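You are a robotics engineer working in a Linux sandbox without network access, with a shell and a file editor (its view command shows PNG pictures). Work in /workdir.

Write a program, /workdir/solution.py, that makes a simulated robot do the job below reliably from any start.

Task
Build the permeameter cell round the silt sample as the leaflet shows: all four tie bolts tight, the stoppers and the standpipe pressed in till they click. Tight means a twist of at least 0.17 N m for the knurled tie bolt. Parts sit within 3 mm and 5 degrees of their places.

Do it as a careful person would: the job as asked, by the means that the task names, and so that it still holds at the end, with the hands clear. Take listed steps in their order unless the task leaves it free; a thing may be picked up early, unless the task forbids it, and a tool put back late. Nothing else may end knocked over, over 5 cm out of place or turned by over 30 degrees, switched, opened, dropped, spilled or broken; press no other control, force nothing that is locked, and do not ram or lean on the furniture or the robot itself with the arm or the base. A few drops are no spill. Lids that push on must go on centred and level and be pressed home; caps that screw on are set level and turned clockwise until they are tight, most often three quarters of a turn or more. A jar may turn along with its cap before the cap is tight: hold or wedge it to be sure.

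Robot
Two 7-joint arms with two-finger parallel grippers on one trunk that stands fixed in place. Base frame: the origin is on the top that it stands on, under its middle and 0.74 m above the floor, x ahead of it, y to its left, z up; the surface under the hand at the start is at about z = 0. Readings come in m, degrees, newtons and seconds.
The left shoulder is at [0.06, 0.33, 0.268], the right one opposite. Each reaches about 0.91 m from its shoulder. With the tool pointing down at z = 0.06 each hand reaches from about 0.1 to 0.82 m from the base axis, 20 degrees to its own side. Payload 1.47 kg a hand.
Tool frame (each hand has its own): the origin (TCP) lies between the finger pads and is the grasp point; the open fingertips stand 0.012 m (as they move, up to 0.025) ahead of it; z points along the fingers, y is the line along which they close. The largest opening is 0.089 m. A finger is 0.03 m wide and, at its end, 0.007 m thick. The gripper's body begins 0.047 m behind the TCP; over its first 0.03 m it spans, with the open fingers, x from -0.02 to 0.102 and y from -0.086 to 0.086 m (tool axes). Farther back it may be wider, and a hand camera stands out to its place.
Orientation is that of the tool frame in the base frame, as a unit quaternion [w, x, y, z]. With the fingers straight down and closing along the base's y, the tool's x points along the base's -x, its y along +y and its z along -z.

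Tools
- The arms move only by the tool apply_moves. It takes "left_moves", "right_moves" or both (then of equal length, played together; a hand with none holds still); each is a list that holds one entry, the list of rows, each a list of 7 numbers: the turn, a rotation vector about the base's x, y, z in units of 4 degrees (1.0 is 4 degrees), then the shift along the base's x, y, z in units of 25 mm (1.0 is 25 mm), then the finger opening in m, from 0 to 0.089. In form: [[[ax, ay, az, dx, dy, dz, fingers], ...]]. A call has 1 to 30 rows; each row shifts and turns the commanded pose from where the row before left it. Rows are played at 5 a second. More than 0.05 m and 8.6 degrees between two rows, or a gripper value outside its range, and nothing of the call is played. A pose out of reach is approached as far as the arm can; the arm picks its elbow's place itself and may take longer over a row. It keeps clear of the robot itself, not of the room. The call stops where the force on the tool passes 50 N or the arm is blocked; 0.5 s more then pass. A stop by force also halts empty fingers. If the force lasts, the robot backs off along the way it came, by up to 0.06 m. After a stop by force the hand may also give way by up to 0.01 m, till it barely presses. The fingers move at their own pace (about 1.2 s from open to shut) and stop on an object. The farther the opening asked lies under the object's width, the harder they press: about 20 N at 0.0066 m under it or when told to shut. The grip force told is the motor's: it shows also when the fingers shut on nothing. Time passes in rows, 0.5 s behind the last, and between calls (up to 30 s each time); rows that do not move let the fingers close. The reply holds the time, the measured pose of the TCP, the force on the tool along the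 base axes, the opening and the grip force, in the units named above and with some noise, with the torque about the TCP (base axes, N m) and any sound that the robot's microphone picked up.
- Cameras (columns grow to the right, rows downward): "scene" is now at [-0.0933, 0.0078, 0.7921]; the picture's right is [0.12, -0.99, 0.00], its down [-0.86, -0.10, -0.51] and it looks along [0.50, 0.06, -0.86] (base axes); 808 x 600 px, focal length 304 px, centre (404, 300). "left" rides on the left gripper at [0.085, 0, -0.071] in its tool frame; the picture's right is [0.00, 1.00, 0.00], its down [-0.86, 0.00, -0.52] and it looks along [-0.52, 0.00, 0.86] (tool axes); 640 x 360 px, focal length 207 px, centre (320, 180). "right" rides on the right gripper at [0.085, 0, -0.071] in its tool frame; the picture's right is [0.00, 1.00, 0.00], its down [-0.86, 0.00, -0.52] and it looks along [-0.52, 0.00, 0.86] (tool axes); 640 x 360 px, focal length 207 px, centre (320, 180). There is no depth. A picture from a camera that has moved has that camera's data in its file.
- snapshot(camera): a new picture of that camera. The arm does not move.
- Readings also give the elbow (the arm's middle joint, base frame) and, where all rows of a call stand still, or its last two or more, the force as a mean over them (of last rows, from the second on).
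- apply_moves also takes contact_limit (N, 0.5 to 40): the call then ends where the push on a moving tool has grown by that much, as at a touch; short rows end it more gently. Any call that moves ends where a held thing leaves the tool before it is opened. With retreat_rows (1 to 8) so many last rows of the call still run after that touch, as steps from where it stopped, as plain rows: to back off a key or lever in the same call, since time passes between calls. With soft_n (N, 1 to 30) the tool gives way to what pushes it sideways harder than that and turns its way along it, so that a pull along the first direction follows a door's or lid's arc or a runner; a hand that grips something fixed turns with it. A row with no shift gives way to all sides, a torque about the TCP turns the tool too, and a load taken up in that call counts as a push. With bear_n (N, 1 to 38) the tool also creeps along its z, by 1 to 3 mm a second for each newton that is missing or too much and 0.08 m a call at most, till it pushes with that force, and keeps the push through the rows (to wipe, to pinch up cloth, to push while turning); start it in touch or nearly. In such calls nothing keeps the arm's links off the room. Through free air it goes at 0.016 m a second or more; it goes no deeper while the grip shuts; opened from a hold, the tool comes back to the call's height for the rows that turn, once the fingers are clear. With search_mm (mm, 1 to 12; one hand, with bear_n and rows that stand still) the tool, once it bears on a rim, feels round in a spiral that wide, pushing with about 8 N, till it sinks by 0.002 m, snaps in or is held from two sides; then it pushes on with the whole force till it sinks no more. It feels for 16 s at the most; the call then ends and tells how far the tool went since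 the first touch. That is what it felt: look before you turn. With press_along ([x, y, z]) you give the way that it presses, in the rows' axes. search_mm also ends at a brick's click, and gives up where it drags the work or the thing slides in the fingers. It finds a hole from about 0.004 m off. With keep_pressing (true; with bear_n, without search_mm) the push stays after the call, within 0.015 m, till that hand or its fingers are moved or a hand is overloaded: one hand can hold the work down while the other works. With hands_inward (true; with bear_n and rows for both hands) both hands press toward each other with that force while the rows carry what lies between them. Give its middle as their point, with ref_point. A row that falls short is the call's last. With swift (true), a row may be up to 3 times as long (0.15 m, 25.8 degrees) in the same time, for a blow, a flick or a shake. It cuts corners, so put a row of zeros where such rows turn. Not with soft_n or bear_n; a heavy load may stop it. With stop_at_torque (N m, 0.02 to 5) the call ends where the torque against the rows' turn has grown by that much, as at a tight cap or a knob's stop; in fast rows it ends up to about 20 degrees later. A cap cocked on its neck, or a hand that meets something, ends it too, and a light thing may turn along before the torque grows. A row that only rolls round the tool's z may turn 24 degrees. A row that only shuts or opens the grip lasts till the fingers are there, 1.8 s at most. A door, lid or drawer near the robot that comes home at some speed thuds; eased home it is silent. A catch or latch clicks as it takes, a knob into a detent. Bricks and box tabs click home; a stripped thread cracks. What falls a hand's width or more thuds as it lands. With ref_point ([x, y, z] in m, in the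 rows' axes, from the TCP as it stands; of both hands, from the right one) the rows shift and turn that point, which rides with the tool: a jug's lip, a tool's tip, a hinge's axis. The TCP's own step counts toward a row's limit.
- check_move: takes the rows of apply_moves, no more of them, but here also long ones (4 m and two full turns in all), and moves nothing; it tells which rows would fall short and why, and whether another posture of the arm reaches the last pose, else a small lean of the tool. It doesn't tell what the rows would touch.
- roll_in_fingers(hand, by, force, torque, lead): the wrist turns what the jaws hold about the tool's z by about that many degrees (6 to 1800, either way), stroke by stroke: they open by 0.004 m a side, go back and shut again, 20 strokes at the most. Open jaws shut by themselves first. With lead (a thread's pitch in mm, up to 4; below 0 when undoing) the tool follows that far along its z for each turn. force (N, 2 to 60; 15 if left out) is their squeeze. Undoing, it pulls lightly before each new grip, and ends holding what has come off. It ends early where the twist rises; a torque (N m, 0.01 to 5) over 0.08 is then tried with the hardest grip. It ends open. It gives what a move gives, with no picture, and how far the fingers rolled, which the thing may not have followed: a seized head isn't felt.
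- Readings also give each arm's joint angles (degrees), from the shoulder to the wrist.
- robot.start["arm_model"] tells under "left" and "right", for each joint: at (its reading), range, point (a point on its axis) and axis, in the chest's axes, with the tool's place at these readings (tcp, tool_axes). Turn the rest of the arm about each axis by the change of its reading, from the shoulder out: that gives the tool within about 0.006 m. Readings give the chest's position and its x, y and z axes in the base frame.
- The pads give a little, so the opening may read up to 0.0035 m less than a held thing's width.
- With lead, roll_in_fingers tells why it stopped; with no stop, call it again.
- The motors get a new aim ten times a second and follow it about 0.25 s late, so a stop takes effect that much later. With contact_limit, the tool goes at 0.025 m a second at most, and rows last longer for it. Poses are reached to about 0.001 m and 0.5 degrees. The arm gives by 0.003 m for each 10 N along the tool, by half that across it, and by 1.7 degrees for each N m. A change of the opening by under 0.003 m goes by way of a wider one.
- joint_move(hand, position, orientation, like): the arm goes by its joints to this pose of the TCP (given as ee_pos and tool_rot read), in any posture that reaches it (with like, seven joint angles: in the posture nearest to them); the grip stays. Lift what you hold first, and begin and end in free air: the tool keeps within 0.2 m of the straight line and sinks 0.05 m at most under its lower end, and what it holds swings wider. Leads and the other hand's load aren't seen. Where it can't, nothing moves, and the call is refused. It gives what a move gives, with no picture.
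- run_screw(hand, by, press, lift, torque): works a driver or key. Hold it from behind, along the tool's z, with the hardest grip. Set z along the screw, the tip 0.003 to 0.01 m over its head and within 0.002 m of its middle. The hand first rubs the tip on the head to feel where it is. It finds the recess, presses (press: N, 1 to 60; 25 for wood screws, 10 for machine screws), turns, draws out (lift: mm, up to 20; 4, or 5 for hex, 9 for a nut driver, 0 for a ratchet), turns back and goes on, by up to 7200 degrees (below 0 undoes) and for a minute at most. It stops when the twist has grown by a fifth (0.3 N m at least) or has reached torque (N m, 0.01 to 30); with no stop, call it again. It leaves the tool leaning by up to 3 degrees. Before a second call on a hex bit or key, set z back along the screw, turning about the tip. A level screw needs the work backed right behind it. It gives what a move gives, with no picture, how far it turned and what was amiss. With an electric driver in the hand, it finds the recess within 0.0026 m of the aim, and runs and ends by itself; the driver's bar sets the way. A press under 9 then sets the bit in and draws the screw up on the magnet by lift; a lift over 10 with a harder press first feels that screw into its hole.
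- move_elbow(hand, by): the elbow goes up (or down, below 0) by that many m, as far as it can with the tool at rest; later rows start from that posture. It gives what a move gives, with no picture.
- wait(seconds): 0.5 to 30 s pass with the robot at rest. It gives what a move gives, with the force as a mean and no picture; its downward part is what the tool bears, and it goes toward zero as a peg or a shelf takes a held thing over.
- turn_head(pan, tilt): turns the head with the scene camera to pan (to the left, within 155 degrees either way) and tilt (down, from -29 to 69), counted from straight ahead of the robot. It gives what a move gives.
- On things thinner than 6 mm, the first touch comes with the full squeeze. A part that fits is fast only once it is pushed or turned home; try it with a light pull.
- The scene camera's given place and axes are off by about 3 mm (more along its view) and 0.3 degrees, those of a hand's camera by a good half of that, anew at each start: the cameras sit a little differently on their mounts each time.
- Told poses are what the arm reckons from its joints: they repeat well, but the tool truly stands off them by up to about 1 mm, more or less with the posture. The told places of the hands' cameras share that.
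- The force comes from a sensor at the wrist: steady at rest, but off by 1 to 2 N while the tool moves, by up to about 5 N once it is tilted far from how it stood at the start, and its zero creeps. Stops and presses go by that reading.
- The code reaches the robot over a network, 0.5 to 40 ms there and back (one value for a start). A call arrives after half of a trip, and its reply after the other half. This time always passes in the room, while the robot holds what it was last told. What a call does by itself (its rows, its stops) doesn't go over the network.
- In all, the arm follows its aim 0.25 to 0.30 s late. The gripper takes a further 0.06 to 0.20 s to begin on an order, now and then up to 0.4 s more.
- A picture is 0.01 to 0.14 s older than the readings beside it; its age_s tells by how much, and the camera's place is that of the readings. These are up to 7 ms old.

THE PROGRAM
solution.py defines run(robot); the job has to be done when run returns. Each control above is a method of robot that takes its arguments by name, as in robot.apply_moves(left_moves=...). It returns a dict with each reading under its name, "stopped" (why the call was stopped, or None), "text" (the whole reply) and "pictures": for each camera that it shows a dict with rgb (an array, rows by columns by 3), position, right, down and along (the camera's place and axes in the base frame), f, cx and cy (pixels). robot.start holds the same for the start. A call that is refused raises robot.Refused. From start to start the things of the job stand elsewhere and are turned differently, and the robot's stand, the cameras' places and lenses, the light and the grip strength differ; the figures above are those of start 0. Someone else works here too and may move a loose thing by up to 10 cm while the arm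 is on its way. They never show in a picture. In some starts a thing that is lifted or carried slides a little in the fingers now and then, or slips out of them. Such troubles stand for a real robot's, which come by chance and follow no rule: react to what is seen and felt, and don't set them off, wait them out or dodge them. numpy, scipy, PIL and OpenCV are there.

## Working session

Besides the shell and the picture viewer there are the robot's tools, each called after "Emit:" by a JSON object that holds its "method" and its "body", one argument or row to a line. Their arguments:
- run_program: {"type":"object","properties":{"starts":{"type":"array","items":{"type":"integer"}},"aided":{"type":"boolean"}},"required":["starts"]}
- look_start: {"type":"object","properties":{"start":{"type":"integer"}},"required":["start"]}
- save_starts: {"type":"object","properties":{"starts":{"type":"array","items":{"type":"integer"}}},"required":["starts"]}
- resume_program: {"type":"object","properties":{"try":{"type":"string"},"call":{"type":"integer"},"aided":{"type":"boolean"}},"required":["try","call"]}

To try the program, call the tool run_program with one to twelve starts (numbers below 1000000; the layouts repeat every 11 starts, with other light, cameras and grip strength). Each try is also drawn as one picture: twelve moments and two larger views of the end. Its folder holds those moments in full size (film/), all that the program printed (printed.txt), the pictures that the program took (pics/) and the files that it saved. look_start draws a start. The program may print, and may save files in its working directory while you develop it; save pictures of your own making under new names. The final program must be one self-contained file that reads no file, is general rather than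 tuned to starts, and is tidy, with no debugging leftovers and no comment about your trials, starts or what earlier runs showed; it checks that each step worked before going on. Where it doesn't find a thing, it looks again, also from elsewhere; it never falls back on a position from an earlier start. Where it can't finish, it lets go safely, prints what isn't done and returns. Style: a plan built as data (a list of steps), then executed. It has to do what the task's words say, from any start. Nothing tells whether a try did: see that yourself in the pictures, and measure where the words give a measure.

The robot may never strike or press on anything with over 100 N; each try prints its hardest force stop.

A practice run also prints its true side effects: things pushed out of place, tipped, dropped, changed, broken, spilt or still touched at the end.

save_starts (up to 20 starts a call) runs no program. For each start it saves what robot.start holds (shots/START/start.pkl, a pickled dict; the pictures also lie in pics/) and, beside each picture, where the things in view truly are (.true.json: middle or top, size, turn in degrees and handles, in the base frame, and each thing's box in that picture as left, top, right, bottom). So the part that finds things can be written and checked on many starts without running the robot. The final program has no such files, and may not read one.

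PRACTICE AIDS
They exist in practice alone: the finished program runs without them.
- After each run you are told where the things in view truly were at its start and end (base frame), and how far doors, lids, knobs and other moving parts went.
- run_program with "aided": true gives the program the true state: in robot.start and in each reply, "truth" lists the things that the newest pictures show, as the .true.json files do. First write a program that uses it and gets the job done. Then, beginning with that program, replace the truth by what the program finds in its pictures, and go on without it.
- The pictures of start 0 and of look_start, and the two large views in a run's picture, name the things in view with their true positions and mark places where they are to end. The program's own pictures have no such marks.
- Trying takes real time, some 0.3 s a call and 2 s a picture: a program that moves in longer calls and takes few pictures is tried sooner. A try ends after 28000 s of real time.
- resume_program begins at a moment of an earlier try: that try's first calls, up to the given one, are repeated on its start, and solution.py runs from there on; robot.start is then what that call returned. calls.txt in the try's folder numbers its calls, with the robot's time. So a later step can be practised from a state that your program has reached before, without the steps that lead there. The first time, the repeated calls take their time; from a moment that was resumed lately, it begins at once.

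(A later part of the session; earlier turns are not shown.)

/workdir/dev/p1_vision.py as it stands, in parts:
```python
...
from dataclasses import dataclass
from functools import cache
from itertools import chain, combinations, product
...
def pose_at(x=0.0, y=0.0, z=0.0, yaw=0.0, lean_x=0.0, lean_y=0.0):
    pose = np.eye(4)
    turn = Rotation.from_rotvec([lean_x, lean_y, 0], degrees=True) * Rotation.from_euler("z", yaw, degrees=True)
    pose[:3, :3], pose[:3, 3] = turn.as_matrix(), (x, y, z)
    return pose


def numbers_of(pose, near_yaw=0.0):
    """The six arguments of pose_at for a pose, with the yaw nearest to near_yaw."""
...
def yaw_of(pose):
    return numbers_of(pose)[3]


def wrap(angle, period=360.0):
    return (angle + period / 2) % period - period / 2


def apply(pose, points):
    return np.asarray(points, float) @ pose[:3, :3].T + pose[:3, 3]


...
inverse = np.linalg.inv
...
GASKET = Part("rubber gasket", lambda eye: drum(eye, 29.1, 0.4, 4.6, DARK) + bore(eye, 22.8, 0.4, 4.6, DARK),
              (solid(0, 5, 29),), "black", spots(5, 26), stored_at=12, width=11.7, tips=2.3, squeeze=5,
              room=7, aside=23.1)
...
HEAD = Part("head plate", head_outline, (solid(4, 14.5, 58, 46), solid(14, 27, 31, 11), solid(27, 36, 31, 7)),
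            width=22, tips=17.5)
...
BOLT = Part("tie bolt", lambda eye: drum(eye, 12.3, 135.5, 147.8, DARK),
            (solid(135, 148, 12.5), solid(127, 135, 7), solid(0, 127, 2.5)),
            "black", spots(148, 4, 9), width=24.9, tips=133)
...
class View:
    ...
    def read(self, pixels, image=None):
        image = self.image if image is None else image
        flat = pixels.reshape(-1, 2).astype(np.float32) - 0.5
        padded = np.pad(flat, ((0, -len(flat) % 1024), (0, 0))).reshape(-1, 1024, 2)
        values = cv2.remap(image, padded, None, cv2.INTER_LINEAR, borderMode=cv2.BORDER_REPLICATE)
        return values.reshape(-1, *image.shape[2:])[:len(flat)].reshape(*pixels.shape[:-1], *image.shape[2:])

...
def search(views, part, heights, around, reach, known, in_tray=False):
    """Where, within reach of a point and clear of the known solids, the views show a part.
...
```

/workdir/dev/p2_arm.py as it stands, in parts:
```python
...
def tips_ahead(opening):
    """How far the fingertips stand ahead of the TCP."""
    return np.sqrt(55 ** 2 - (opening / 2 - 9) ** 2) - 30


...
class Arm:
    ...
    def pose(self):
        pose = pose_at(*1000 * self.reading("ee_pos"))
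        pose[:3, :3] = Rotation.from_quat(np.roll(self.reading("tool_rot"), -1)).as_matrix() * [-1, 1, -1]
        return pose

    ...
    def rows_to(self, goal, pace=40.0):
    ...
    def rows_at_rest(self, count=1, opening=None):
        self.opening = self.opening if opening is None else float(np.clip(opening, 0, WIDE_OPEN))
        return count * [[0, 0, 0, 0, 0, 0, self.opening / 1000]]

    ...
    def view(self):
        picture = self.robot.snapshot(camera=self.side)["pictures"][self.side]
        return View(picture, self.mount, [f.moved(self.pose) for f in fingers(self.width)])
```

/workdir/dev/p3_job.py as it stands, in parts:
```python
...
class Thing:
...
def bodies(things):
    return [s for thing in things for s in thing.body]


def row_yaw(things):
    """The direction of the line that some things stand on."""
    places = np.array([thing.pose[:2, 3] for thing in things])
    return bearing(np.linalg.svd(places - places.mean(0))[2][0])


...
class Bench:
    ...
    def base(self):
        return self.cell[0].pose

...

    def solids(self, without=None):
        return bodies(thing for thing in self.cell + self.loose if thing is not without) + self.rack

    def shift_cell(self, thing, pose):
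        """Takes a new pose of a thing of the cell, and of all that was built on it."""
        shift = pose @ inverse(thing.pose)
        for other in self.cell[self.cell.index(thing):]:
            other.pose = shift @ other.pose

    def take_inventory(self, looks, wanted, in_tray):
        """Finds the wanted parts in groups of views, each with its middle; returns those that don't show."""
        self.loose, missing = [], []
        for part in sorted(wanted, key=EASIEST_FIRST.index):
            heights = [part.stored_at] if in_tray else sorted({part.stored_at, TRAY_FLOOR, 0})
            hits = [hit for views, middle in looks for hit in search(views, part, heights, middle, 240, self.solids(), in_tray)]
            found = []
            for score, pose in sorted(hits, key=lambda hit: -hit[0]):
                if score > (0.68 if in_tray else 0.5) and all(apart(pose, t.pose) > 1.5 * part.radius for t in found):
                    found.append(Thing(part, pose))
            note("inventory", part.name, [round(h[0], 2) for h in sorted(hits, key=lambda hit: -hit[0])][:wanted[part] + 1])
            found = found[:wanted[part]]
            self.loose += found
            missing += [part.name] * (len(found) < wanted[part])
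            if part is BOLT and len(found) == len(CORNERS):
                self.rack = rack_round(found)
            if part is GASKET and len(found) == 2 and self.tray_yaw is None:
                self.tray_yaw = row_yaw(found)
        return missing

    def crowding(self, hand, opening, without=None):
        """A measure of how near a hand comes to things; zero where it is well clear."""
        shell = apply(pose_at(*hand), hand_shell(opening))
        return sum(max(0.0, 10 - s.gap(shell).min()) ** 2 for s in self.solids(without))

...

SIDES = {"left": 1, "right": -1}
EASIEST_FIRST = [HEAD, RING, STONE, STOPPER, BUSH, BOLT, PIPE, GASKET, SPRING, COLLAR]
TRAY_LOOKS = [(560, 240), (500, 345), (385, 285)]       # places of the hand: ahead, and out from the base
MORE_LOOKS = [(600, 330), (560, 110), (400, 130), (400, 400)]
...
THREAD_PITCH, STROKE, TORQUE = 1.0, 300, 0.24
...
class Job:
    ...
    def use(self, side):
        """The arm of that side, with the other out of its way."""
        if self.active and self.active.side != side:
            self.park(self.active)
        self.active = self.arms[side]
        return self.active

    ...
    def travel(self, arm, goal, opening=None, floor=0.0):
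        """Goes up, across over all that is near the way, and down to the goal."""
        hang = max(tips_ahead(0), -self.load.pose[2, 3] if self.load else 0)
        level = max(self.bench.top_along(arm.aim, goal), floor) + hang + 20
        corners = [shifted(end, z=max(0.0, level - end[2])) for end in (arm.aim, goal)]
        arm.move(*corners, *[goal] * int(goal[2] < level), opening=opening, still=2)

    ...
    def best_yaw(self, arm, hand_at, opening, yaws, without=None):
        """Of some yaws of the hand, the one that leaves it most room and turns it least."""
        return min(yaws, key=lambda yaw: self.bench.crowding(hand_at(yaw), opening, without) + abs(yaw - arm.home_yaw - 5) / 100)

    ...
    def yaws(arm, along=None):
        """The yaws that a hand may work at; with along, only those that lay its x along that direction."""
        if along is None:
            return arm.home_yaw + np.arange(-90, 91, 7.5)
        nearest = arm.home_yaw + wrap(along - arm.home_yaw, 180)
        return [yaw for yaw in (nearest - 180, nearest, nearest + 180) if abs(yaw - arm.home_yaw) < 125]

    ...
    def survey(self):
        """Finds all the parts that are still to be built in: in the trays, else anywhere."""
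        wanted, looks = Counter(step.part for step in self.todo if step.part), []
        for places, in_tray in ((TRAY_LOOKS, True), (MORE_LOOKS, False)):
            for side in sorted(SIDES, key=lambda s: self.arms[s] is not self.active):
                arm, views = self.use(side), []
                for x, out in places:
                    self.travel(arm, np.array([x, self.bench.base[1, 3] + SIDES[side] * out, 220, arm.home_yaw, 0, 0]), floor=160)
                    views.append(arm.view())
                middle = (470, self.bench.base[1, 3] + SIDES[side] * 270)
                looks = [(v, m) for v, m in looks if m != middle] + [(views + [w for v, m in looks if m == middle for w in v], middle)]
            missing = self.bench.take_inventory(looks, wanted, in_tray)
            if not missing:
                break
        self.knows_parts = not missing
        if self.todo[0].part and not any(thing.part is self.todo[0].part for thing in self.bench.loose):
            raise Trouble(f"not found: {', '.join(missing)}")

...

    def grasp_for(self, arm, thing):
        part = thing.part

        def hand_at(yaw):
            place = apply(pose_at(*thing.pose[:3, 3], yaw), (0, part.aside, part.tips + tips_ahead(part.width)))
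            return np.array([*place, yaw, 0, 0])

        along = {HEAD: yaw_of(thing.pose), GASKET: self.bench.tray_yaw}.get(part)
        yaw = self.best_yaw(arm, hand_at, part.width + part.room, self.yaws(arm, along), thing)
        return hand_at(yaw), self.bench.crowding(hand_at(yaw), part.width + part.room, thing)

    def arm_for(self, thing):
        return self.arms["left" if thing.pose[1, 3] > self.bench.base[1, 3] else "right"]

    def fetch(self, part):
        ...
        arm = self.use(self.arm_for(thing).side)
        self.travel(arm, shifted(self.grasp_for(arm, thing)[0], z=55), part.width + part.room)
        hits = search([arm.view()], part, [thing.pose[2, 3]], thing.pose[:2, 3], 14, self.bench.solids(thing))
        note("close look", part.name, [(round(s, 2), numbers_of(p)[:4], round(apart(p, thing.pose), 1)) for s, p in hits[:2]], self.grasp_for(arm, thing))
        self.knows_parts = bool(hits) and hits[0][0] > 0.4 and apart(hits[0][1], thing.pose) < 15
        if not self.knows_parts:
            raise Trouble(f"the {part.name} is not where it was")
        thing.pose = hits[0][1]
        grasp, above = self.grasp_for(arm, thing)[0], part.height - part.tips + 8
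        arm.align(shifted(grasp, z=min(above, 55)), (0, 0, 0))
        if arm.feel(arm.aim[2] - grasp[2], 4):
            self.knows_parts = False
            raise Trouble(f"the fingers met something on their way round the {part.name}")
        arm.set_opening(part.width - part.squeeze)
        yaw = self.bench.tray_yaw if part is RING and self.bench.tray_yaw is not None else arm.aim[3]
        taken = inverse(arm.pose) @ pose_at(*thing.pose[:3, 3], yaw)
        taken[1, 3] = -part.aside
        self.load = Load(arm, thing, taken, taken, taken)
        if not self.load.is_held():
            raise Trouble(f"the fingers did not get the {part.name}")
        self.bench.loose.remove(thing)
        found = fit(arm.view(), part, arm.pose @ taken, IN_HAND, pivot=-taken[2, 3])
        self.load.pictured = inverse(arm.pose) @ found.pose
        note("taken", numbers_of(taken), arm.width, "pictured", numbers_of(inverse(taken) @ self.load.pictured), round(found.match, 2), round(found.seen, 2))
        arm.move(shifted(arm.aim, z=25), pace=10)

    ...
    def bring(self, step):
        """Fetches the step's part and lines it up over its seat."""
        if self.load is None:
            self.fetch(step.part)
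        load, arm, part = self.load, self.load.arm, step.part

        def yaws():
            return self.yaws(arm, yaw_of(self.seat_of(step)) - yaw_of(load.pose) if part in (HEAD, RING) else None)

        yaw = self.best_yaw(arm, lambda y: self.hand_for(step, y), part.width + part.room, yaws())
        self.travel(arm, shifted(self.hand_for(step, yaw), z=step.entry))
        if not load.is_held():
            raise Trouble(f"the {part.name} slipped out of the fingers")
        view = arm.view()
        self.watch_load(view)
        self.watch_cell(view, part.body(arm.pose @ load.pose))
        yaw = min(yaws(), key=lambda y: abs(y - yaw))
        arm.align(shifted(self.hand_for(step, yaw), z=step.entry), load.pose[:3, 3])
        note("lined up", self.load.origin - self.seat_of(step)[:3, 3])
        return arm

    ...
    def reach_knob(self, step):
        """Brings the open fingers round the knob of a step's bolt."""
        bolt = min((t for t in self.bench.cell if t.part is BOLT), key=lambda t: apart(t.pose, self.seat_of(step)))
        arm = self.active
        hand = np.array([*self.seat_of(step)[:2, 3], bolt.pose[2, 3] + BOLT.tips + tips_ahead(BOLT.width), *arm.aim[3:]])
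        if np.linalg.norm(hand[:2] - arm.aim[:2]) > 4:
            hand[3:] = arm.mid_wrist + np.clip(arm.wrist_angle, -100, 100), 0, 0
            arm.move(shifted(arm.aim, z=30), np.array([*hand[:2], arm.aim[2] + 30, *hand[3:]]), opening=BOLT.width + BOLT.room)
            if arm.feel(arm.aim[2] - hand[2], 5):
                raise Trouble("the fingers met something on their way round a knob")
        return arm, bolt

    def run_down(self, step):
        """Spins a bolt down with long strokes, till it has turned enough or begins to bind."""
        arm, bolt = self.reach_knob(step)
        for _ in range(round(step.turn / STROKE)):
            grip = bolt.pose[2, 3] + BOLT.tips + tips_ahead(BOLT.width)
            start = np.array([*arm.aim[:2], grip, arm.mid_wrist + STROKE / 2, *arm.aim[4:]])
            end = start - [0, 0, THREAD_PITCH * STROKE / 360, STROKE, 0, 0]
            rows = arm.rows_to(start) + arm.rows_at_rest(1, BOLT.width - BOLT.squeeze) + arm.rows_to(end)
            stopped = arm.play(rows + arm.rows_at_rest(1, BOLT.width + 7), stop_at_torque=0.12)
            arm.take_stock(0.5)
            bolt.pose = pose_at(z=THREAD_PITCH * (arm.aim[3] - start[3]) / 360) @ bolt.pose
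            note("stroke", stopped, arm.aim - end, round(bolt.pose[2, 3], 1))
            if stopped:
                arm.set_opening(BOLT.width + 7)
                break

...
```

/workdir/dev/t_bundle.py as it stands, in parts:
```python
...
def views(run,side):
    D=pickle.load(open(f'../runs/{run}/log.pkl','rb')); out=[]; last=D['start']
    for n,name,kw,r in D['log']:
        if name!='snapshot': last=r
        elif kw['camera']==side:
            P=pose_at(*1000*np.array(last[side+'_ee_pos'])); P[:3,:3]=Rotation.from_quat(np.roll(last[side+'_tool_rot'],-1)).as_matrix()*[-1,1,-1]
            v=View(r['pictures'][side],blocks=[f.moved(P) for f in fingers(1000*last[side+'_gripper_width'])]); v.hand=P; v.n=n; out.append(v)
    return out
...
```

```bash
cd /workdir/dev; cat > ed.py <<'E'
def edit(path, *pairs):
    s=open(path).read()
    for a,b in zip(pairs[::2],pairs[1::2]):
        if isinstance(a,tuple):
            assert s.count(a[0])==1,(s.count(a[0]),a[0]); i=s.index(a[0]); j=s.index(a[1],i); s=s[:i]+b+s[j:]
        else:
            assert s.count(a)==1,(s.count(a),a); s=s.replace(a,b)
    open(path,'w').write(s)
E
cat > build.sh <<'E'
cd /workdir/dev; cat p1_vision.py p2_arm.py p3_job.py devtail.py ${1:-xrun.py} > ../solution.py; python3 -c "exec(open('../solution.py').read())"; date
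E
sed -i 's/@cache/@lru_cache(64)/; s/from functools import cache/from functools import lru_cache/' p1_vision.py
python3 - <<'E'
from ed import edit
edit('p3_job.py',
'SIDES = {"left": 1, "right": -1}','SIDES = {"right": -1, "left": 1}',
('    def solids(self, without=None):','    def shift_cell'),'''    def solids(self, without=None):
        """The bodies of all things but one; a bolt is left out with its rack."""
        things = [thing for thing in self.cell + self.loose if thing is not without]
        return bodies(things) + ([] if without and without.part is BOLT else self.rack)

''',
'''            hits = [hit for views, middle in looks for hit in search(views, part, heights, middle, 240, self.solids(), in_tray)]
''','''            known = self.solids(Thing(part, None))
            hits = [hit for views, middle in looks for hit in search(views, part, heights, middle, 240, known, in_tray)]
''',
('        wanted, looks = Counter','            if not missing:'),'''        wanted, views = Counter(step.part for step in self.todo if step.part), {side: [] for side in SIDES}
        y = self.bench.base[1, 3]
        for places, in_tray in ((TRAY_LOOKS, True), (MORE_LOOKS, False)):
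            for side in sorted(SIDES, key=lambda s: self.arms[s] is not self.active):
                arm = self.use(side)
                for x, out in places:
                    self.travel(arm, np.array([x, y + SIDES[side] * out, 220, arm.home_yaw, 0, 0]), floor=160)
                    views[side].append(arm.view())
            looks = [(views[side], (470, y + sign * (280 if in_tray else 240))) for side, sign in SIDES.items()]
            missing = self.bench.take_inventory(looks, wanted, in_tray)
''',
('    def grasp_for(','    def arm_for'),'''    def grasp_for(self, arm, thing, near=None):
        """Where the hand takes a thing, and how crowded it is there; with near, at about that yaw."""
        part, opening = thing.part, thing.part.width + thing.part.room

        def hand_at(yaw):
            place = apply(pose_at(*thing.pose[:3, 3], yaw), (0, part.aside, part.tips + tips_ahead(part.width)))
            return np.array([*place, yaw, 0, 0])

        yaws = self.yaws(arm, {HEAD: yaw_of(thing.pose), GASKET: self.bench.tray_yaw}.get(part))
        hand = hand_at(self.best_yaw(arm, hand_at, opening, yaws, thing) if near is None else nearest(yaws, near))
        return hand, self.bench.crowding(hand, opening, thing)

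''',
'grasp, above = self.grasp_for(arm, thing)[0], ','grasp, above = self.grasp_for(arm, thing, arm.aim[3])[0], ',
'''        taken = inverse(arm.pose) @ pose_at(*thing.pose[:3, 3], yaw)
        taken[1, 3] = -part.aside
''','''        x, _, z, yaw, _, lean = numbers_of(inverse(arm.pose) @ pose_at(*thing.pose[:3, 3], yaw))
        taken = pose_at(x, -part.aside, z, yaw, 0, lean)        # the fingers centre it and set it straight
''',
'yaw = min(yaws(), key=lambda y: abs(y - yaw))','yaw = nearest(yaws(), yaw)',
'''        nearest = arm.home_yaw + wrap(along - arm.home_yaw, 180)
        return [yaw for yaw in (nearest - 180, nearest, nearest + 180) if abs(yaw - arm.home_yaw) < 125]''',
'''        turn = wrap(along - arm.home_yaw, 180)
        return [arm.home_yaw + t for t in (turn - 180, turn, turn + 180) if abs(t) < 125]''',
'def row_yaw(things):','''def nearest(values, value):
    return min(values, key=lambda v: abs(v - value))


def row_yaw(things):''',
'if np.linalg.norm(hand[:2] - arm.aim[:2]) > 4:','if np.linalg.norm(hand[:3] - arm.aim[:3]) > 5:',
'''        for _ in range(round(step.turn / STROKE)):
            grip = bolt.pose[2, 3] + BOLT.tips + tips_ahead(BOLT.width)
            start = np.array([*arm.aim[:2], grip, arm.mid_wrist + STROKE / 2, *arm.aim[4:]])
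''','''        centre = arm.aim[:2].copy()
        for _ in range(round(step.turn / STROKE)):
            grip = (*centre, bolt.pose[2, 3] + BOLT.tips + tips_ahead(BOLT.width))
            start = np.array([*grip, arm.mid_wrist + STROKE / 2, 0, 0])
''',
'''            rows = arm.rows_to(start) + arm.rows_at_rest(1, BOLT.width - BOLT.squeeze) + arm.rows_to(end)
''','''            rows = arm.rows_to(np.array([*grip, arm.aim[3], 0, 0])) + arm.rows_to(start)
            rows += arm.rows_at_rest(1, BOLT.width - BOLT.squeeze) + arm.rows_to(end)
''')
E
sh build.sh
```

```text
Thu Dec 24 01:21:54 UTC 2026
```

Emit:
{"method": "run_program", "body": {
  "starts": [22,23,27,28],
  "aided": true
}}

```text
start 22: the program ran to its end; ended at 376 s after 165 calls; force stops 0; side effects: none; picture: runs/018_start22/film.png
truly, at the start (base frame, m): permeameter base middle [0.477, -0.078, 0.017], turned 107.0 degrees; porous stone middle [0.592, -0.291, 0.011], turned 85.0 degrees; rubber gasket middle [0.514, -0.285, 0.015], turned 85.0 degrees; sample ring middle [0.433, -0.278, 0.032], turned 85.0 degrees; porous stone middle [0.584, -0.395, 0.011], turned 85.0 degrees; rubber gasket middle [0.506, -0.389, 0.015], turned 85.0 degrees; cell spring middle [0.424, -0.382, 0.021], turned 85.0 degrees; cell collar middle [0.351, -0.324, 0.026], turned 85.0 degrees; cell head plate middle [0.583, 0.177, 0.023], turned 90.0 degrees; bolt bush middle [0.493, 0.096, 0.013], turned 90.0 degrees; bolt bush middle [0.493, 0.15, 0.013], turned 90.0 degrees; bolt bush middle [0.493, 0.204, 0.013], turned 90.0 degrees; bolt bush middle [0.493, 0.258, 0.013], turned 90.0 degrees; knurled tie bolt middle [0.359, 0.097, 0.078], turned 90.0 degrees; knurled tie bolt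 middle [0.359, 0.151, 0.078], turned 90.0 degrees; knurled tie bolt middle [0.359, 0.205, 0.078], turned 90.0 degrees
truly, at the end (base frame, m): permeameter base middle [0.477, -0.078, 0.017], turned 107.0 degrees; porous stone middle [0.48, -0.088, 0.028], turned 93.0 degrees; rubber gasket middle [0.456, -0.218, 0.012], turned 74.0 degrees; sample ring middle [0.433, -0.278, 0.032], turned 85.0 degrees; porous stone middle [0.584, -0.395, 0.011], turned 85.0 degrees; rubber gasket middle [0.506, -0.389, 0.015], turned 85.0 degrees; cell spring middle [0.424, -0.382, 0.021], turned 85.0 degrees; cell collar middle [0.351, -0.324, 0.026], turned 85.0 degrees; cell head plate middle [0.583, 0.177, 0.023], turned 90.0 degrees; bolt bush middle [0.493, 0.096, 0.013], turned 90.0 degrees; bolt bush middle [0.493, 0.15, 0.013], turned 90.0 degrees; bolt bush middle [0.493, 0.204, 0.013], turned 90.0 degrees; bolt bush middle [0.493, 0.258, 0.013], turned 90.0 degrees; knurled tie bolt middle [0.359, 0.097, 0.078], turned 90.0 degrees; knurled tie bolt middle [0.359, 0.151, 0.078], turned 90.0 degrees; knurled tie bolt middle [0.359, 0.205, 0.078], turned 90.0 degrees
put a gasket round the lower stone: the right hand did not arrive (stopped in row 8 (right hand): the held thing left the tool; the commanded pose is now the measured one)
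put a gasket round the lower stone: the fingers met something on their way round the rubber gasket
put a gasket round the lower stone: the rubber gasket is not where it was
put a gasket round the lower stone: the fingers met something on their way round the rubber gasket
Not done: put a gasket round the lower stone
Not done: stand the sample ring on it
Not done: lay the upper stone on the sample
Not done: put a gasket round the upper stone
Not done: stand the spring on the stone
Not done: lower the collar over the spring
Not done: put the head plate on
Not done: set in bush 1
Not done: set in bush 2
Not done: set in bush 3
Not done: set in bush 4
Not done: put in bolt 1
Not done: start bolt 1
Not done: put in bolt 2
Not done: start bolt 2
Not done: put in bolt 3
Not done: start bolt 3
Not done: put in bolt 4
Not done: start bolt 4
Not done: run down bolt 1
Not done: run down bolt 2
Not done: run down bolt 3
Not done: run down bolt 4
Not done: tighten bolt 1
Not done: tighten bolt 2
Not done: tighten bolt 3
Not done: tighten bolt 4
Not done: go over bolt 1
Not done: go over bolt 2
Not done: go over bolt 3
Not done: go over bolt 4
Not done: press in the first stopper
Not done: press in the second stopper
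Not done: press in the standpipe

start 23: the program ran to its end; ended at 540 s after 368 calls; force stops 0; side effects: none; picture: runs/018_start23/film.png
truly, at the start (base frame, m): permeameter base middle [0.515, -0.032, 0.017], turned 64.0 degrees; porous stone middle [0.594, -0.262, 0.011], turned 87.0 degrees; rubber gasket middle [0.516, -0.258, 0.015], turned 87.0 degrees; sample ring middle [0.434, -0.254, 0.032], turned 87.0 degrees; porous stone middle [0.589, -0.366, 0.011], turned 87.0 degrees; rubber gasket middle [0.511, -0.362, 0.015], turned 87.0 degrees; cell spring middle [0.429, -0.358, 0.021], turned 87.0 degrees; cell collar middle [0.354, -0.302, 0.026], turned 87.0 degrees; cell head plate middle [0.575, 0.238, 0.023], turned 88.0 degrees; bolt bush middle [0.483, 0.16, 0.013], turned 88.0 degrees; bolt bush middle [0.484, 0.214, 0.013], turned 88.0 degrees; bolt bush middle [0.486, 0.268, 0.013], turned 88.0 degrees; bolt bush middle [0.488, 0.322, 0.013], turned 88.0 degrees; knurled tie bolt middle [0.349, 0.165, 0.078], turned 88.0 degrees; knurled tie bolt middle [0.35, 0.219, 0.078], turned 88.0 degrees; knurled tie bolt middle [0.352, 0.272, 0.078], turned 88.0 degrees
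truly, at the end (base frame, m): permeameter base middle [0.515, -0.032, 0.017], turned 64.0 degrees; rubber gasket middle [0.51, -0.041, 0.028], turned 53.0 degrees; sample ring middle [0.51, -0.041, 0.058], turned 64.0 degrees; porous stone middle [0.51, -0.04, 0.088], turned 86.0 degrees; rubber gasket middle [0.51, -0.041, 0.089], turned -2.0 degrees; cell spring middle [0.51, -0.041, 0.112], turned 85.0 degrees; cell collar middle [0.354, -0.301, 0.026], turned -101.0 degrees; cell head plate middle [0.575, 0.238, 0.023], turned 88.0 degrees; bolt bush middle [0.483, 0.16, 0.013], turned 88.0 degrees; bolt bush middle [0.484, 0.214, 0.013], turned 88.0 degrees; bolt bush middle [0.486, 0.268, 0.013], turned 88.0 degrees; bolt bush middle [0.488, 0.322, 0.013], turned 88.0 degrees; knurled tie bolt middle [0.349, 0.165, 0.078], turned 88.0 degrees; knurled tie bolt middle [0.35, 0.219, 0.078], turned 88.0 degrees; knurled tie bolt middle [0.352, 0.272, 0.078], turned 88.0 degrees; knurled tie bolt middle [0.354, 0.326, 0.078], turned 88.0 degrees
lay the upper stone on the sample: the porous stone does not go down to its seat
lay the upper stone on the sample: the porous stone does not go down to its seat
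put a gasket round the upper stone: the fingers did not get the rubber gasket
put a gasket round the upper stone: the right hand did not arrive (stopped in row 3 (right hand): the held thing left the tool; the commanded pose is now the measured one)
put a gasket round the upper stone: the fingers did not get the rubber gasket
lower the collar over the spring: the cell collar does not go down to its seat
lower the collar over the spring: the cell collar does not go down to its seat
lower the collar over the spring: the cell collar does not go down to its seat
lower the collar over the spring: the cell collar does not go down to its seat
Not done: lower the collar over the spring
Not done: put the head plate on
Not done: set in bush 1
Not done: set in bush 2
Not done: set in bush 3
Not done: set in bush 4
Not done: put in bolt 1
Not done: start bolt 1
Not done: put in bolt 2
Not done: start bolt 2
Not done: put in bolt 3
Not done: start bolt 3
Not done: put in bolt 4
Not done: start bolt 4
Not done: run down bolt 1
Not done: run down bolt 2
Not done: run down bolt 3
Not done: run down bolt 4
Not done: tighten bolt 1
Not done: tighten bolt 2
Not done: tighten bolt 3
Not done: tighten bolt 4
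Not done: go over bolt 1
Not done: go over bolt 2
Not done: go over bolt 3
Not done: go over bolt 4
Not done: press in the first stopper
Not done: press in the second stopper
Not done: press in the standpipe

start 27: the program ran to its end; ended at 1010 s after 430 calls; force stops 0; side effects: none; picture: runs/018_start27/film.png
truly, at the start (base frame, m): permeameter base middle [0.473, 0.179, 0.017], turned 102.0 degrees; porous stone middle [0.577, -0.027, 0.011], turned 91.0 degrees; rubber gasket middle [0.499, -0.028, 0.015], turned 91.0 degrees; sample ring middle [0.417, -0.029, 0.032], turned 91.0 degrees; porous stone middle [0.578, -0.131, 0.011], turned 91.0 degrees; rubber gasket middle [0.5, -0.132, 0.015], turned 91.0 degrees; cell spring middle [0.418, -0.133, 0.021], turned 91.0 degrees; cell collar middle [0.339, -0.082, 0.026], turned 91.0 degrees; cell head plate middle [0.567, 0.419, 0.023], turned 91.0 degrees; bolt bush middle [0.478, 0.336, 0.013], turned 91.0 degrees; bolt bush middle [0.477, 0.39, 0.013], turned 91.0 degrees; bolt bush middle [0.476, 0.444, 0.013], turned 91.0 degrees; bolt bush middle [0.475, 0.498, 0.013], turned 91.0 degrees; knurled tie bolt middle [0.344, 0.334, 0.078], turned 91.0 degrees; knurled tie bolt middle [0.343, 0.388, 0.078], turned 91.0 degrees; knurled tie bolt middle [0.342, 0.442, 0.078], turned 91.0 degrees
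truly, at the end (base frame, m): permeameter base middle [0.473, 0.179, 0.017], turned 102.0 degrees; rubber gasket middle [0.475, 0.169, 0.027], turned -65.0 degrees; sample ring middle [0.475, 0.168, 0.058], turned 102.0 degrees; porous stone middle [0.475, 0.168, 0.088], turned 90.0 degrees; rubber gasket middle [0.475, 0.168, 0.088], turned 8.0 degrees; cell collar middle [0.475, 0.167, 0.113], turned 90.0 degrees; cell head plate middle [0.475, 0.167, 0.148], turned -78.0 degrees; bolt bush middle [0.432, 0.206, 0.146], turned 79.0 degrees; bolt bush middle [0.518, 0.13, 0.146], turned 140.0 degrees; bolt bush middle [0.451, 0.116, 0.146], turned 125.0 degrees; bolt bush middle [0.499, 0.22, 0.146], turned 125.0 degrees; knurled tie bolt middle [0.433, 0.206, 0.099], turned 5.0 degrees; knurled tie bolt middle [0.518, 0.13, 0.099], turned 134.0 degrees; knurled tie bolt middle [0.451, 0.116, 0.099], turned 111.0 degrees; knurled tie bolt middle [0.499, 0.22, 0.099], turned 86.0 degrees; bleed stopper middle [0.48, 0.144, 0.171], turned 139.0 degrees
put a gasket round the lower stone: the fingers did not get the rubber gasket

start 28: the program ran to its end; ended at 1292 s after 545 calls; force stops 0; side effects: none; picture: runs/018_start28/film.png
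truly, at the start (base frame, m): permeameter base middle [0.492, 0.056, 0.017], turned 57.0 degrees; porous stone middle [0.598, -0.169, 0.011], turned 89.0 degrees; rubber gasket middle [0.52, -0.168, 0.015], turned 89.0 degrees; sample ring middle [0.438, -0.167, 0.032], turned 89.0 degrees; porous stone middle [0.596, -0.273, 0.011], turned 89.0 degrees; rubber gasket middle [0.518, -0.272, 0.015], turned 89.0 degrees; cell spring middle [0.436, -0.271, 0.021], turned 89.0 degrees; cell collar middle [0.359, -0.217, 0.026], turned 89.0 degrees; cell head plate middle [0.576, 0.368, 0.023], turned 86.0 degrees; bolt bush middle [0.481, 0.293, 0.013], turned 86.0 degrees; bolt bush middle [0.484, 0.347, 0.013], turned 86.0 degrees; bolt bush middle [0.488, 0.401, 0.013], turned 86.0 degrees; bolt bush middle [0.492, 0.455, 0.013], turned 86.0 degrees; knurled tie bolt middle [0.347, 0.302, 0.078], turned 86.0 degrees; knurled tie bolt middle [0.351, 0.356, 0.078], turned 86.0 degrees; knurled tie bolt middle [0.354, 0.41, 0.078], turned 86.0 degrees
truly, at the end (base frame, m): permeameter base middle [0.492, 0.056, 0.017], turned 57.0 degrees; rubber gasket middle [0.485, 0.047, 0.028], turned 45.0 degrees; sample ring middle [0.484, 0.047, 0.058], turned 57.0 degrees; porous stone middle [0.484, 0.048, 0.088], turned 94.0 degrees; rubber gasket middle [0.484, 0.049, 0.089], turned 4.0 degrees; cell collar middle [0.484, 0.048, 0.113], turned 89.0 degrees; cell head plate middle [0.485, 0.046, 0.149], turned 57.0 degrees; bolt bush middle [0.489, -0.011, 0.145], turned 169.0 degrees; bolt bush middle [0.482, 0.103, 0.149], turned 9.0 degrees; bolt bush middle [0.539, 0.066, 0.147], turned -20.0 degrees; bolt bush middle [0.432, 0.026, 0.147], turned 80.0 degrees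; knurled tie bolt middle [0.489, -0.01, 0.098], turned -18.0 degrees; knurled tie bolt middle [0.482, 0.104, 0.102], turned 104.0 degrees; knurled tie bolt middle [0.539, 0.067, 0.1], turned -83.0 degrees; knurled tie bolt middle [0.432, 0.027, 0.1], turned 23.0 degrees; bleed stopper middle [0.498, 0.065, 0.173], turned 98.0 degrees
lay the lower stone on the base: the porous stone does not go down to its seat
put the head plate on: the head plate is not where it was
set in bush 1: the fingers met something on their way round the bolt bush
set in bush 2: the fingers met something on their way round the bolt bush
tighten bolt 3: the bolt does not come tight
tighten bolt 4: the bolt does not come tight
go over bolt 2: the bolt does not come tight
press in the first stopper: the fingers met something on their way round the stopper
```

```bash
cd /workdir/runs; grep '#' 018_start27/trace.txt | cut -c5-190 | grep -v stroke
```

```text
 STEP find the base
 calibrated right [-0.54 -0.11 -1.11 -0.02  0.04 -0.  ] [476.2  167.01   0.   101.65   0.     0.  ]
 calibrated left [ 0.95  0.16 -2.86  0.01  0.01 -0.  ] [474.32 167.43   0.   101.68   0.     0.  ]
 STEP lay the lower stone on the base
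 inventory head plate [np.float64(0.87)]
 inventory sample ring [np.float64(0.82)]
 inventory porous stone [np.float64(0.92), np.float64(0.89)]
 inventory stopper [np.float64(1.0), np.float64(1.0)]
 inventory bolt bush [np.float64(0.98), np.float64(0.94), np.float64(0.89), np.float64(0.82), np.float64(0.46)]
 inventory tie bolt [np.float64(0.99), np.float64(0.97), np.float64(0.94), np.float64(0.88), np.float64(0.33)]
 inventory standpipe [np.float64(0.95), np.float64(0.35)]
 inventory rubber gasket [np.float64(0.9), np.float64(0.9), np.float64(0.06)]
 inventory cell spring [np.float64(0.94), np.float64(0.59)]
 inventory cell collar [np.float64(0.9), np.float64(0.38)]
 close look porous stone [(np.float64(0.71), array([577.64, -29.19,   4.  ,   0.  ]), 0.8)] (array([ 578.41,  -29.4 ,   32.94, -172.5 ,    0.  ,    0.  ]), 0.0)
 taken [ -1.08  -0.   -28.4    0.01   0.    -0.1 ] 43.5 pictured [ 0.39  0.35  0.27  0.   -0.   -0.19] 0.93 0.84
 load [-0.87 -0.11 -0.15  0.   -0.    0.54] 0.82 0.84
 cell base [475.78 167.12   0.02 101.66] [-0.6  -1.37  0.02 -0.01] 0.97 0.69
 lined up [ 0.37  0.22 13.9 ]
 lowered True 0.2 [0.  0.1 0.6]
 placed porous stone [-0.94  0.25 -0.01  0.  ] 0.91 1.0 [-2.06 -0.37  1.75  0.    1.11  4.09] 0.91
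 STEP put a gasket round the lower stone
 close look rubber gasket [(np.float64(0.73), array([499.31, -29.67,  12.  ,   0.  ]), 1.1)] (array([523.51, -29.72,  39.21, -89.54,   0.  ,   0.  ]), 0.0)
 STEP put a gasket round the lower stone
 inventory head plate [np.float64(0.87)]
 inventory sample ring [np.float64(0.83)]
 inventory porous stone [np.float64(0.88)]
 inventory stopper [np.float64(1.0), np.float64(1.0)]
 inventory bolt bush [np.float64(0.98), np.float64(0.97), np.float64(0.9), np.float64(0.82), np.float64(0.51)]
 inventory tie bolt [np.float64(1.0), np.float64(0.96), np.float64(0.95), np.float64(0.92), np.float64(0.33)]
 inventory standpipe [np.float64(0.92), np.float64(0.25)]
 inventory rubber gasket [np.float64(0.9), np.float64(0.89), np.float64(0.13)]
 inventory cell spring [np.float64(0.92), np.float64(0.55)]
 inventory cell collar [np.float64(0.94), np.float64(0.43)]
 close look rubber gasket [(np.float64(0.7), array([499.14, -30.01,  12.  ,   0.  ]), 1.1)] (array([523.29, -30.  ,  39.21, -89.54,   0.  ,   0.  ]), 0.0)
 taken [  0.21 -23.1  -26.76  -0.02   0.    -0.  ] 11.5 pictured [ 0.   -0.13  0.92  0.    0.   -0.31] 0.79 0.74
 load [-0.54  0.22 -1.17  0.    0.   -0.26] 1.0 0.73
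 cell base [475.8  167.74   0.09 101.79] [ 0.59 -0.15  0.08  0.13] 0.92 0.75
 lined up [-0.02  0.04 17.58]
 lowered True 7.4 [0.1 0.1 0.9]
 placed rubber gasket [ 0.43  0.31 -0.01  0.  ] 0.82 0.95 [ 0.46  0.32 -0.08  0.    0.37  0.08] 0.83
 probed 0.1
 STEP stand the sample ring on it
 close look sample ring [(np.float64(0.56), array([417.1 , -29.53,   4.  ,   0.  ]), 1.7)] (array([ 418.35,  -30.71,   51.99, -172.5 ,    0.  ,    0.  ]), 0.0)
 taken [ -0.32  -0.   -48.2   83.    -0.     0.12] 53.8 pictured [ 0.61  0.19  0.45  0.   -0.    0.08] 0.69 0.96
 load [-0.17  0.15  0.14  0.   -0.    0.1 ] 0.63 0.96
 cell base [475.51 167.49   0.14 101.81] [-0.18  0.33  0.05  0.02] 1.0 0.56
 lined up [ 0.3  -0.25 14.1 ]
 lowered True 0.0 [ 0.4  0.6 -2. ]
 placed sample ring [-0.47 -0.47  0.06  0.  ] 0.76 1.0 [-0.93  2.67  0.79  0.    3.13  0.42] 0.81
 STEP lay the upper stone on the sample
 close look porous stone [(np.float64(0.7), array([ 577.93, -132.51,    4.  ,    0.  ]), 1.2)] (array([ 578.82, -133.32,   32.94, -172.5 ,    0.  ,    0.  ]), 0.0)
 taken [  0.53  -0.   -29.3    0.01   0.     0.34] 43.5 pictured [-0.31  0.44  0.71  0.   -0.   -0.62] 0.93 0.84
 load [ 1.97  0.06 -2.13  0.    0.    1.58] 0.72 0.82
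 cell base [475.69 167.18   0.18 101.74] [-0.34 -0.11  0.04 -0.07] 0.99 0.8
 lined up [-0.19  0.34 14.  ]
 lowered True -0.1 [-0.2 -0.2  1.1]
 placed porous stone [-0.5  -0.92  0.03  0.  ] 0.67 1.0 [-0.76 -4.    3.54  0.    2.06 -0.1 ] 0.81
 STEP put a gasket round the upper stone
 close look rubber gasket [(np.float64(0.67), array([ 500.09, -133.54,   12.  ,    0.  ]), 1.2)] (array([ 524.35, -133.53,   39.21,  -89.54,    0.  ,    0.  ]), 0.0)
 taken [  0.57 -23.1  -27.5   -0.04   0.     0.  ] 11.5 pictured [ 0.24 -0.14  0.39  0.    0.   -0.18] 0.82 0.74
 load [-0.02  0.3  -0.44  0.    0.   -0.41] 1.0 0.75
 cell base [475.72 167.32   0.2  101.68] [ 0.13 -0.06  0.02 -0.06] 0.99 0.74
 lined up [-0.62  0.31 17.9 ]
 lowered True 6.3 [ 0.1 -0.2  1.5]
 placed rubber gasket [-0.23  0.02 -0.06  0.  ] 0.86 0.93 [-0.09  0.33 -0.78  0.   -0.02 -0.01] 0.86
 probed 0.3
 STEP stand the spring on the stone
 close look cell spring [(np.float64(0.74), array([ 418.09, -134.54,    4.  ,    0.  ]), 1.2)] (array([ 419.23, -134.68,   36.41, -172.5 ,    0.  ,    0.  ]), 0.0)
 taken [ -0.45  -0.   -32.     0.03   0.     0.  ] 33.6 pictured [ 1.33  1.43 -0.2   0.    0.   -0.65] 0.72 0.78
 load [-0.21  0.41  0.14  0.   -0.    0.31] 0.6 0.76
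 cell base [475.93 167.3    0.22 101.72] [-0.06 -0.21  0.02  0.03] 0.98 0.8
 lined up [ 0.02 -0.04  9.8 ]
 lowered True -0.4 [0.2 0.2 1.1]
 placed cell spring [-0.89  0.57  0.    0.  ] 0.53 1.0 [-0.54  2.97 -4.77  0.    3.38  0.12] 0.64
 STEP lower the collar over the spring
 close look cell collar [(np.float64(0.74), array([339.61, -83.46,   4.  ,   0.  ]), 1.2)] (array([ 340.83,  -83.36,   41.23, -172.5 ,    0.  ,    0.  ]), 0.0)
 taken [ -0.52  -0.   -36.8    0.01   0.     0.11] 57.6 pictured [ 0.03  0.66  0.74  0.   -0.   -0.15] 0.81 0.93
 load [-0.49  0.11 -0.22  0.   -0.    1.69] 0.57 0.93
 cell base [475.95 167.08   0.24 101.67] [-0.22  0.02  0.02 -0.05] 0.95 0.84
 lined up [ 0.09 -0.15 48.4 ]
 lowered True 0.2 [-0.5  0.2  1.1]
 placed cell collar [-1.   -0.73 -0.03  0.  ] 0.6 1.0 [-0.78 -0.61 -0.47  0.   -0.19 -0.37] 0.62
 STEP put the head plate on
 close look head plate [(np.float64(0.66), array([566.58, 416.75,   4.  ,  90.8 ]), 0.4)] (array([566.99, 416.73,  46.46, 270.82,   0.  ,   0.  ]), 0.0)
 taken [  0.44  -0.   -42.8   -0.02  -0.    -0.24] 22.1 pictured [-1.45  0.24  1.06  0.    0.   -0.15] 0.74 0.86
 load [ 2.39 -0.37 -4.44  0.   -0.   -1.32] 0.87 0.86
 cell base [474.41 167.28   0.24 101.64] [ 0.51  1.47 -0.   -0.03] 1.0 0.51
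 lined up [-0.49 -0.77 13.5 ]
 lowered True 2.3 [-0.3  0.3 -2.5]
 placed head plate [-1.57  0.78 -0.2  -0.27] 0.86 0.77 [-0.39  0.76 -1.86 -0.2  -0.08 -0.54] 0.89
 STEP set in bush 1
 close look bolt bush [(np.float64(0.75), array([478.08, 335.  ,   6.  ,   0.  ]), 0.5)] (array([478.34, 334.55,  38.  , 187.5 ,   0.  ,   0.  ]), 0.0)
 taken [  0.23  -0.   -32.2    0.1   -0.    -0.22] 18.9 pictured [-0.69  0.38  0.05  0.   -0.   -0.81] 0.89 0.76
 load [ 0.24 -0.13  0.04  0.    0.   -0.19] 0.65 0.76
 cell head plate [474.55 165.73 130.86 101.73] [ 0.02 -0.6   0.06  0.35] 0.84 0.83
 lined up [ 0.41 -0.13 14.5 ]
 lowered False 0.0 [-0.2  0.4 -0.4]
 placed bolt bush [-1.05 -0.32 -0.01  0.  ] 0.91 1.0 [-0.81  0.13 -0.69  0.    0.73 -0.04] 0.91
 STEP set in bush 2
 close look bolt bush [(np.float64(0.73), array([477.69, 388.83,   6.  ,   0.  ]), 0.5)] (array([477.5 , 388.41,  38.  , 187.5 ,   0.  ,   0.  ]), 0.0)
 taken [ -0.7   -0.   -31.4   -0.01  -0.    -0.1 ] 18.9 pictured [ 0.01  0.27  0.25  0.   -0.   -0.7 ] 0.91 0.76
 load [-0.23  0.06 -0.03  0.    0.   -0.57] 0.94 0.76
 cell head plate [474.97 165.77 130.56 101.78] [-0.04 -0.42 -0.3   0.05] 0.9 0.42
 lined up [-0.08 -1.14 13.8 ]
 lowered False 0.4 [-0.3 -0.1  0. ]
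 placed bolt bush [-0.96 -0.17  0.    0.  ] 0.97 1.0 [-0.95 -0.03  0.06  0.    1.12 -0.13] 1.0
 STEP set in bush 3
 close look bolt bush [(np.float64(0.73), array([476.88, 443.04,   6.  ,   0.  ]), 0.6)] (array([476.81, 442.39,  38.  , 187.5 ,   0.  ,   0.  ]), 0.0)
 taken [  0.3   -0.   -31.6    0.1    0.    -0.01] 18.9 pictured [-0.27  0.04  0.14  0.    0.   -0.66] 0.92 0.71
 load [-0.12  0.22 -0.19  0.   -0.   -0.25] 0.58 0.76
 cell head plate [474.93 166.5  130.49 101.41] [ 0.73 -0.11 -0.08 -0.37] 0.82 0.74
 lined up [-0.1   0.42 13.8 ]
 lowered True 3.6 [-0.3  0.1 -0.2]
 lowered False 0.8 [0.6 0.4 0. ]
 placed bolt bush [ 0.11  0.84 -0.    0.  ] 0.83 1.0 [-0.07  1.29 -0.69  0.    0.36  0.53] 0.82
 STEP set in bush 4
 close look bolt bush [(np.float64(0.73), array([475.91, 496.86,   6.  ,   0.  ]), 0.6)] (array([476.07, 496.29,  38.  , 187.5 ,   0.  ,   0.  ]), 0.0)
 taken [ -0.87  -0.   -32.4   -0.08   0.     0.24] 18.9 pictured [-0.2   0.45  0.14  0.   -0.   -0.86] 0.9 0.76
 load [-0.35  0.01  0.    0.   -0.   -0.35] 0.92 0.76
 cell head plate [475.14 165.97 130.41 100.35] [-0.56 -0.1  -0.07 -1.06] 0.93 0.54
 lined up [ 0.49  0.64 13.8 ]
 lowered True 3.3 [-0.3 -0.1 -0.2]
 lowered False 0.5 [0.  0.1 0. ]
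 placed bolt bush [-0.04 -0.06  0.    0.  ] 1.0 1.0 [-0.01 -0.05  0.33  0.    0.88  0.55] 1.0
 STEP put in bolt 1
 close look tie bolt [(np.float64(0.66), array([344.7, 332.8,   4. ,   0. ]), 0.8)] (array([344.91, 333.56, 161.89, 180.  ,   0.  ,   0.  ]), np.float64(0.042287573087103895))
 taken [  -0.38   -0.   -157.8     0.5     0.     -0.11] 25.0 pictured [ 1.25  0.39 -0.61  0.   -0.   -0.5 ] 0.75 0.8
 load [ 1.5  -0.09 -0.64  0.    0.   -0.12] 1.0 0.71
 cell head plate [474.47 166.09 130.68  99.65] [ 0.24  0.64  0.27 -0.69] 0.94 0.72
 lined up [ -0.04  -0.21 132.4 ]
 lowered True -0.3 [-0.2  0.3  0.4]
 STEP start bolt 1
 STEP put in bolt 2
 close look tie bolt [(np.float64(0.74), array([344.07, 386.64,   4.  ,   0.  ]), 0.8)] (array([344.52, 387.3 , 161.89, 180.  ,   0.  ,   0.  ]), np.float64(0.04145857999130608))
 taken [  -0.58   -0.   -157.8     0.07    0.      0.11] 25.0 pictured [ 1.51  0.3  -0.89  0.    0.   -0.42] 0.77 0.71
 load [ 1.67 -0.13 -0.58  0.   -0.   -0.28] 1.0 0.71
 cell head plate [473.48 165.91 129.17  99.18] [-0.01  1.   -1.5  -0.48] 0.91 0.69
 lined up [ -0.38   0.3  132.8 ]
 lowered True -0.9 [-0.1  0.  -0.7]
 STEP start bolt 2
 STEP put in bolt 3
 close look tie bolt [(np.float64(0.71), array([343.63, 440.75,   4.  ,   0.  ]), 0.5)] (array([344.04, 441.04, 161.89, 180.  ,   0.  ,   0.  ]), np.float64(0.17288375790075644))
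 taken [  -0.14   -0.   -157.6     0.05    0.      0.11] 25.0 pictured [ 2.04  0.27 -0.37  0.   -0.   -0.67] 0.76 0.71
 load [ 1.08  0.21 -1.42  0.    0.   -0.03] 1.0 0.82
 cell head plate [474.51 165.52 129.52  99.17] [-0.55 -0.95  0.35 -0.  ] 0.94 0.67
 lined up [ -0.33   0.03 132.7 ]
 lowered True 0.1 [-0.1  0.4  0.2]
 STEP start bolt 3
 STEP put in bolt 4
 close look tie bolt [(np.float64(0.6), array([343.07, 494.98,   4.  ,   0.  ]), 0.7)] (array([343.64, 494.57, 161.89, 187.5 ,   0.  ,   0.  ]), 0.0)
 taken [  -0.03   -0.   -157.8    -0.11    0.      0.1 ] 25.0 pictured [ 2.14  0.34 -0.75  0.    0.   -0.53] 0.79 0.71
 load [ 1.39  0.02 -0.35  0.   -0.   -0.34] 1.0 0.77
 cell head plate [474.3  165.   129.54 100.58] [-0.49  0.29  0.02  1.4 ] 0.92 0.63
 lined up [ -0.34   0.01 133.01]
 lowered True -0.2 [ 2.9  4.1 -1. ]
 STEP start bolt 4
 STEP run down bolt 1
 STEP run down bolt 2
 STEP run down bolt 3
 STEP run down bolt 4
 STEP tighten bolt 1
 tightened 155.0 the twist at the wrist rose to the torque asked for 23.4
 STEP tighten bolt 2
 tightened 672.0 the twist at the wrist rose to the torque asked for 23.5
 STEP tighten bolt 3
 tightened 79.0 the twist at the wrist rose to the torque asked for 24.8
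 STEP tighten bolt 4
 tightened 65.0 the twist at the wrist rose to the torque asked for 24.8
 STEP go over bolt 1
 tightened 0.0 the twist at the wrist rose to the torque asked for 23.4
 STEP go over bolt 2
 tightened 47.0 the twist at the wrist rose to the torque asked for 23.3
 STEP go over bolt 3
 tightened 1.0 the twist at the wrist rose to the torque asked for 24.8
 STEP go over bolt 4
 tightened 10.0 the twist at the wrist rose to the torque asked for 24.8
 STEP press in the first stopper
 close look stopper [(np.float64(0.75), array([418.52, 355.07,   8.  ,   0.  ]), 0.4)] (array([418.36, 354.76,  43.97, 187.5 ,   0.  ,   0.  ]), 0.0)
 taken [  0.4   -0.   -36.2   -0.01   0.    -0.09] 14.1 pictured [-0.11  0.55 -0.35  0.   -0.    0.03] 0.94 0.76
 load [ 0.48  0.08  0.07  0.   -0.   -0.2 ] 0.87 0.57
 cell head plate [474.81 166.71 130.03 101.58] [ 1.59 -0.81  0.49  1.  ] 0.96 0.5
 lined up [-0.18 -0.24 14.  ]
 lowered True 7.5 [-1.2  0.4  1.1]
 pressed 7 False [0.08 0.92 4.2 ] [-1.4  1.2  0.6]
 pressed 11 True [-0.3   1.28  0.8 ] [-0.7  0.6  0.9]
 placed stopper [0.29 0.29 0.01 0.  ] 1.0 1.0 [ 1.4  -0.33  1.7   0.    0.13 -0.75] 1.0
 STEP press in the second stopper
 close look stopper [(np.float64(0.75), array([417.02, 414.08,   8.  ,   0.  ]), 0.6)] (array([417.51, 414.48,  43.97, 135.  ,   0.  ,   0.  ]), np.float64(65.58412493933483))
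 taken [  0.34  -0.   -35.7    0.01   0.     0.19] 13.4 pictured [-0.34  0.45  0.02  0.    0.    0.11] 0.99 0.52
 load [-0.12  0.04  0.16  0.    0.    0.03] 0.77 0.52
 cell head plate [474.96 165.1  129.81 101.45] [-1.61  0.17 -0.22 -0.13] 0.82 0.34
 lined up [-0.38  0.85 13.2 ]
 lowered True 8.5 [-0.3  1.1  0.8]
 lowered True 8.9 [-0.5  0.1  1.1]
 lowered True 7.7 [-0.8  0.4  1.1]
 pressed 7 False [0.24 2.56 6.4 ] [-3.2  1.6  3.2]
 pressed 11 True [-0.49  2.73  1.  ] [-0.6  0.1  0.9]
 placed stopper [1.69 0.45 0.01 0.  ] 0.9 1.0 [ 2.64 -0.25  1.54  0.   -0.48 -0.49] 0.95
 STEP press in the standpipe
 close look standpipe [(np.float64(0.68), array([416.58, 474.73,   8.  ,   0.  ]), 0.2)] (array([416.47, 474.61, 132.92, 187.5 ,   0.  ,   0.  ]), 0.0)
 taken [  -0.61   -0.   -124.5    -0.04    0.      0.1 ] 12.8 pictured [-0.43  0.15  0.49  0.    0.   -0.4 ] 0.94 0.91
 load [-0.63  0.13  1.44  0.   -0.   -0.14] 0.86 0.91
 cell head plate [473.96 165.68 129.13 101.34] [ 0.77  0.87 -0.68 -0.11] 0.94 0.44
 lined up [ 0.02  0.23 31.6 ]
 lowered True 0.7 [ 0.7  0.6 -0.5]
 placed standpipe [0.67 0.3  0.01 0.  ] 0.76 1.0 [ 0.25  1.58  2.55  0.    4.85 -0.1 ] 0.93
```

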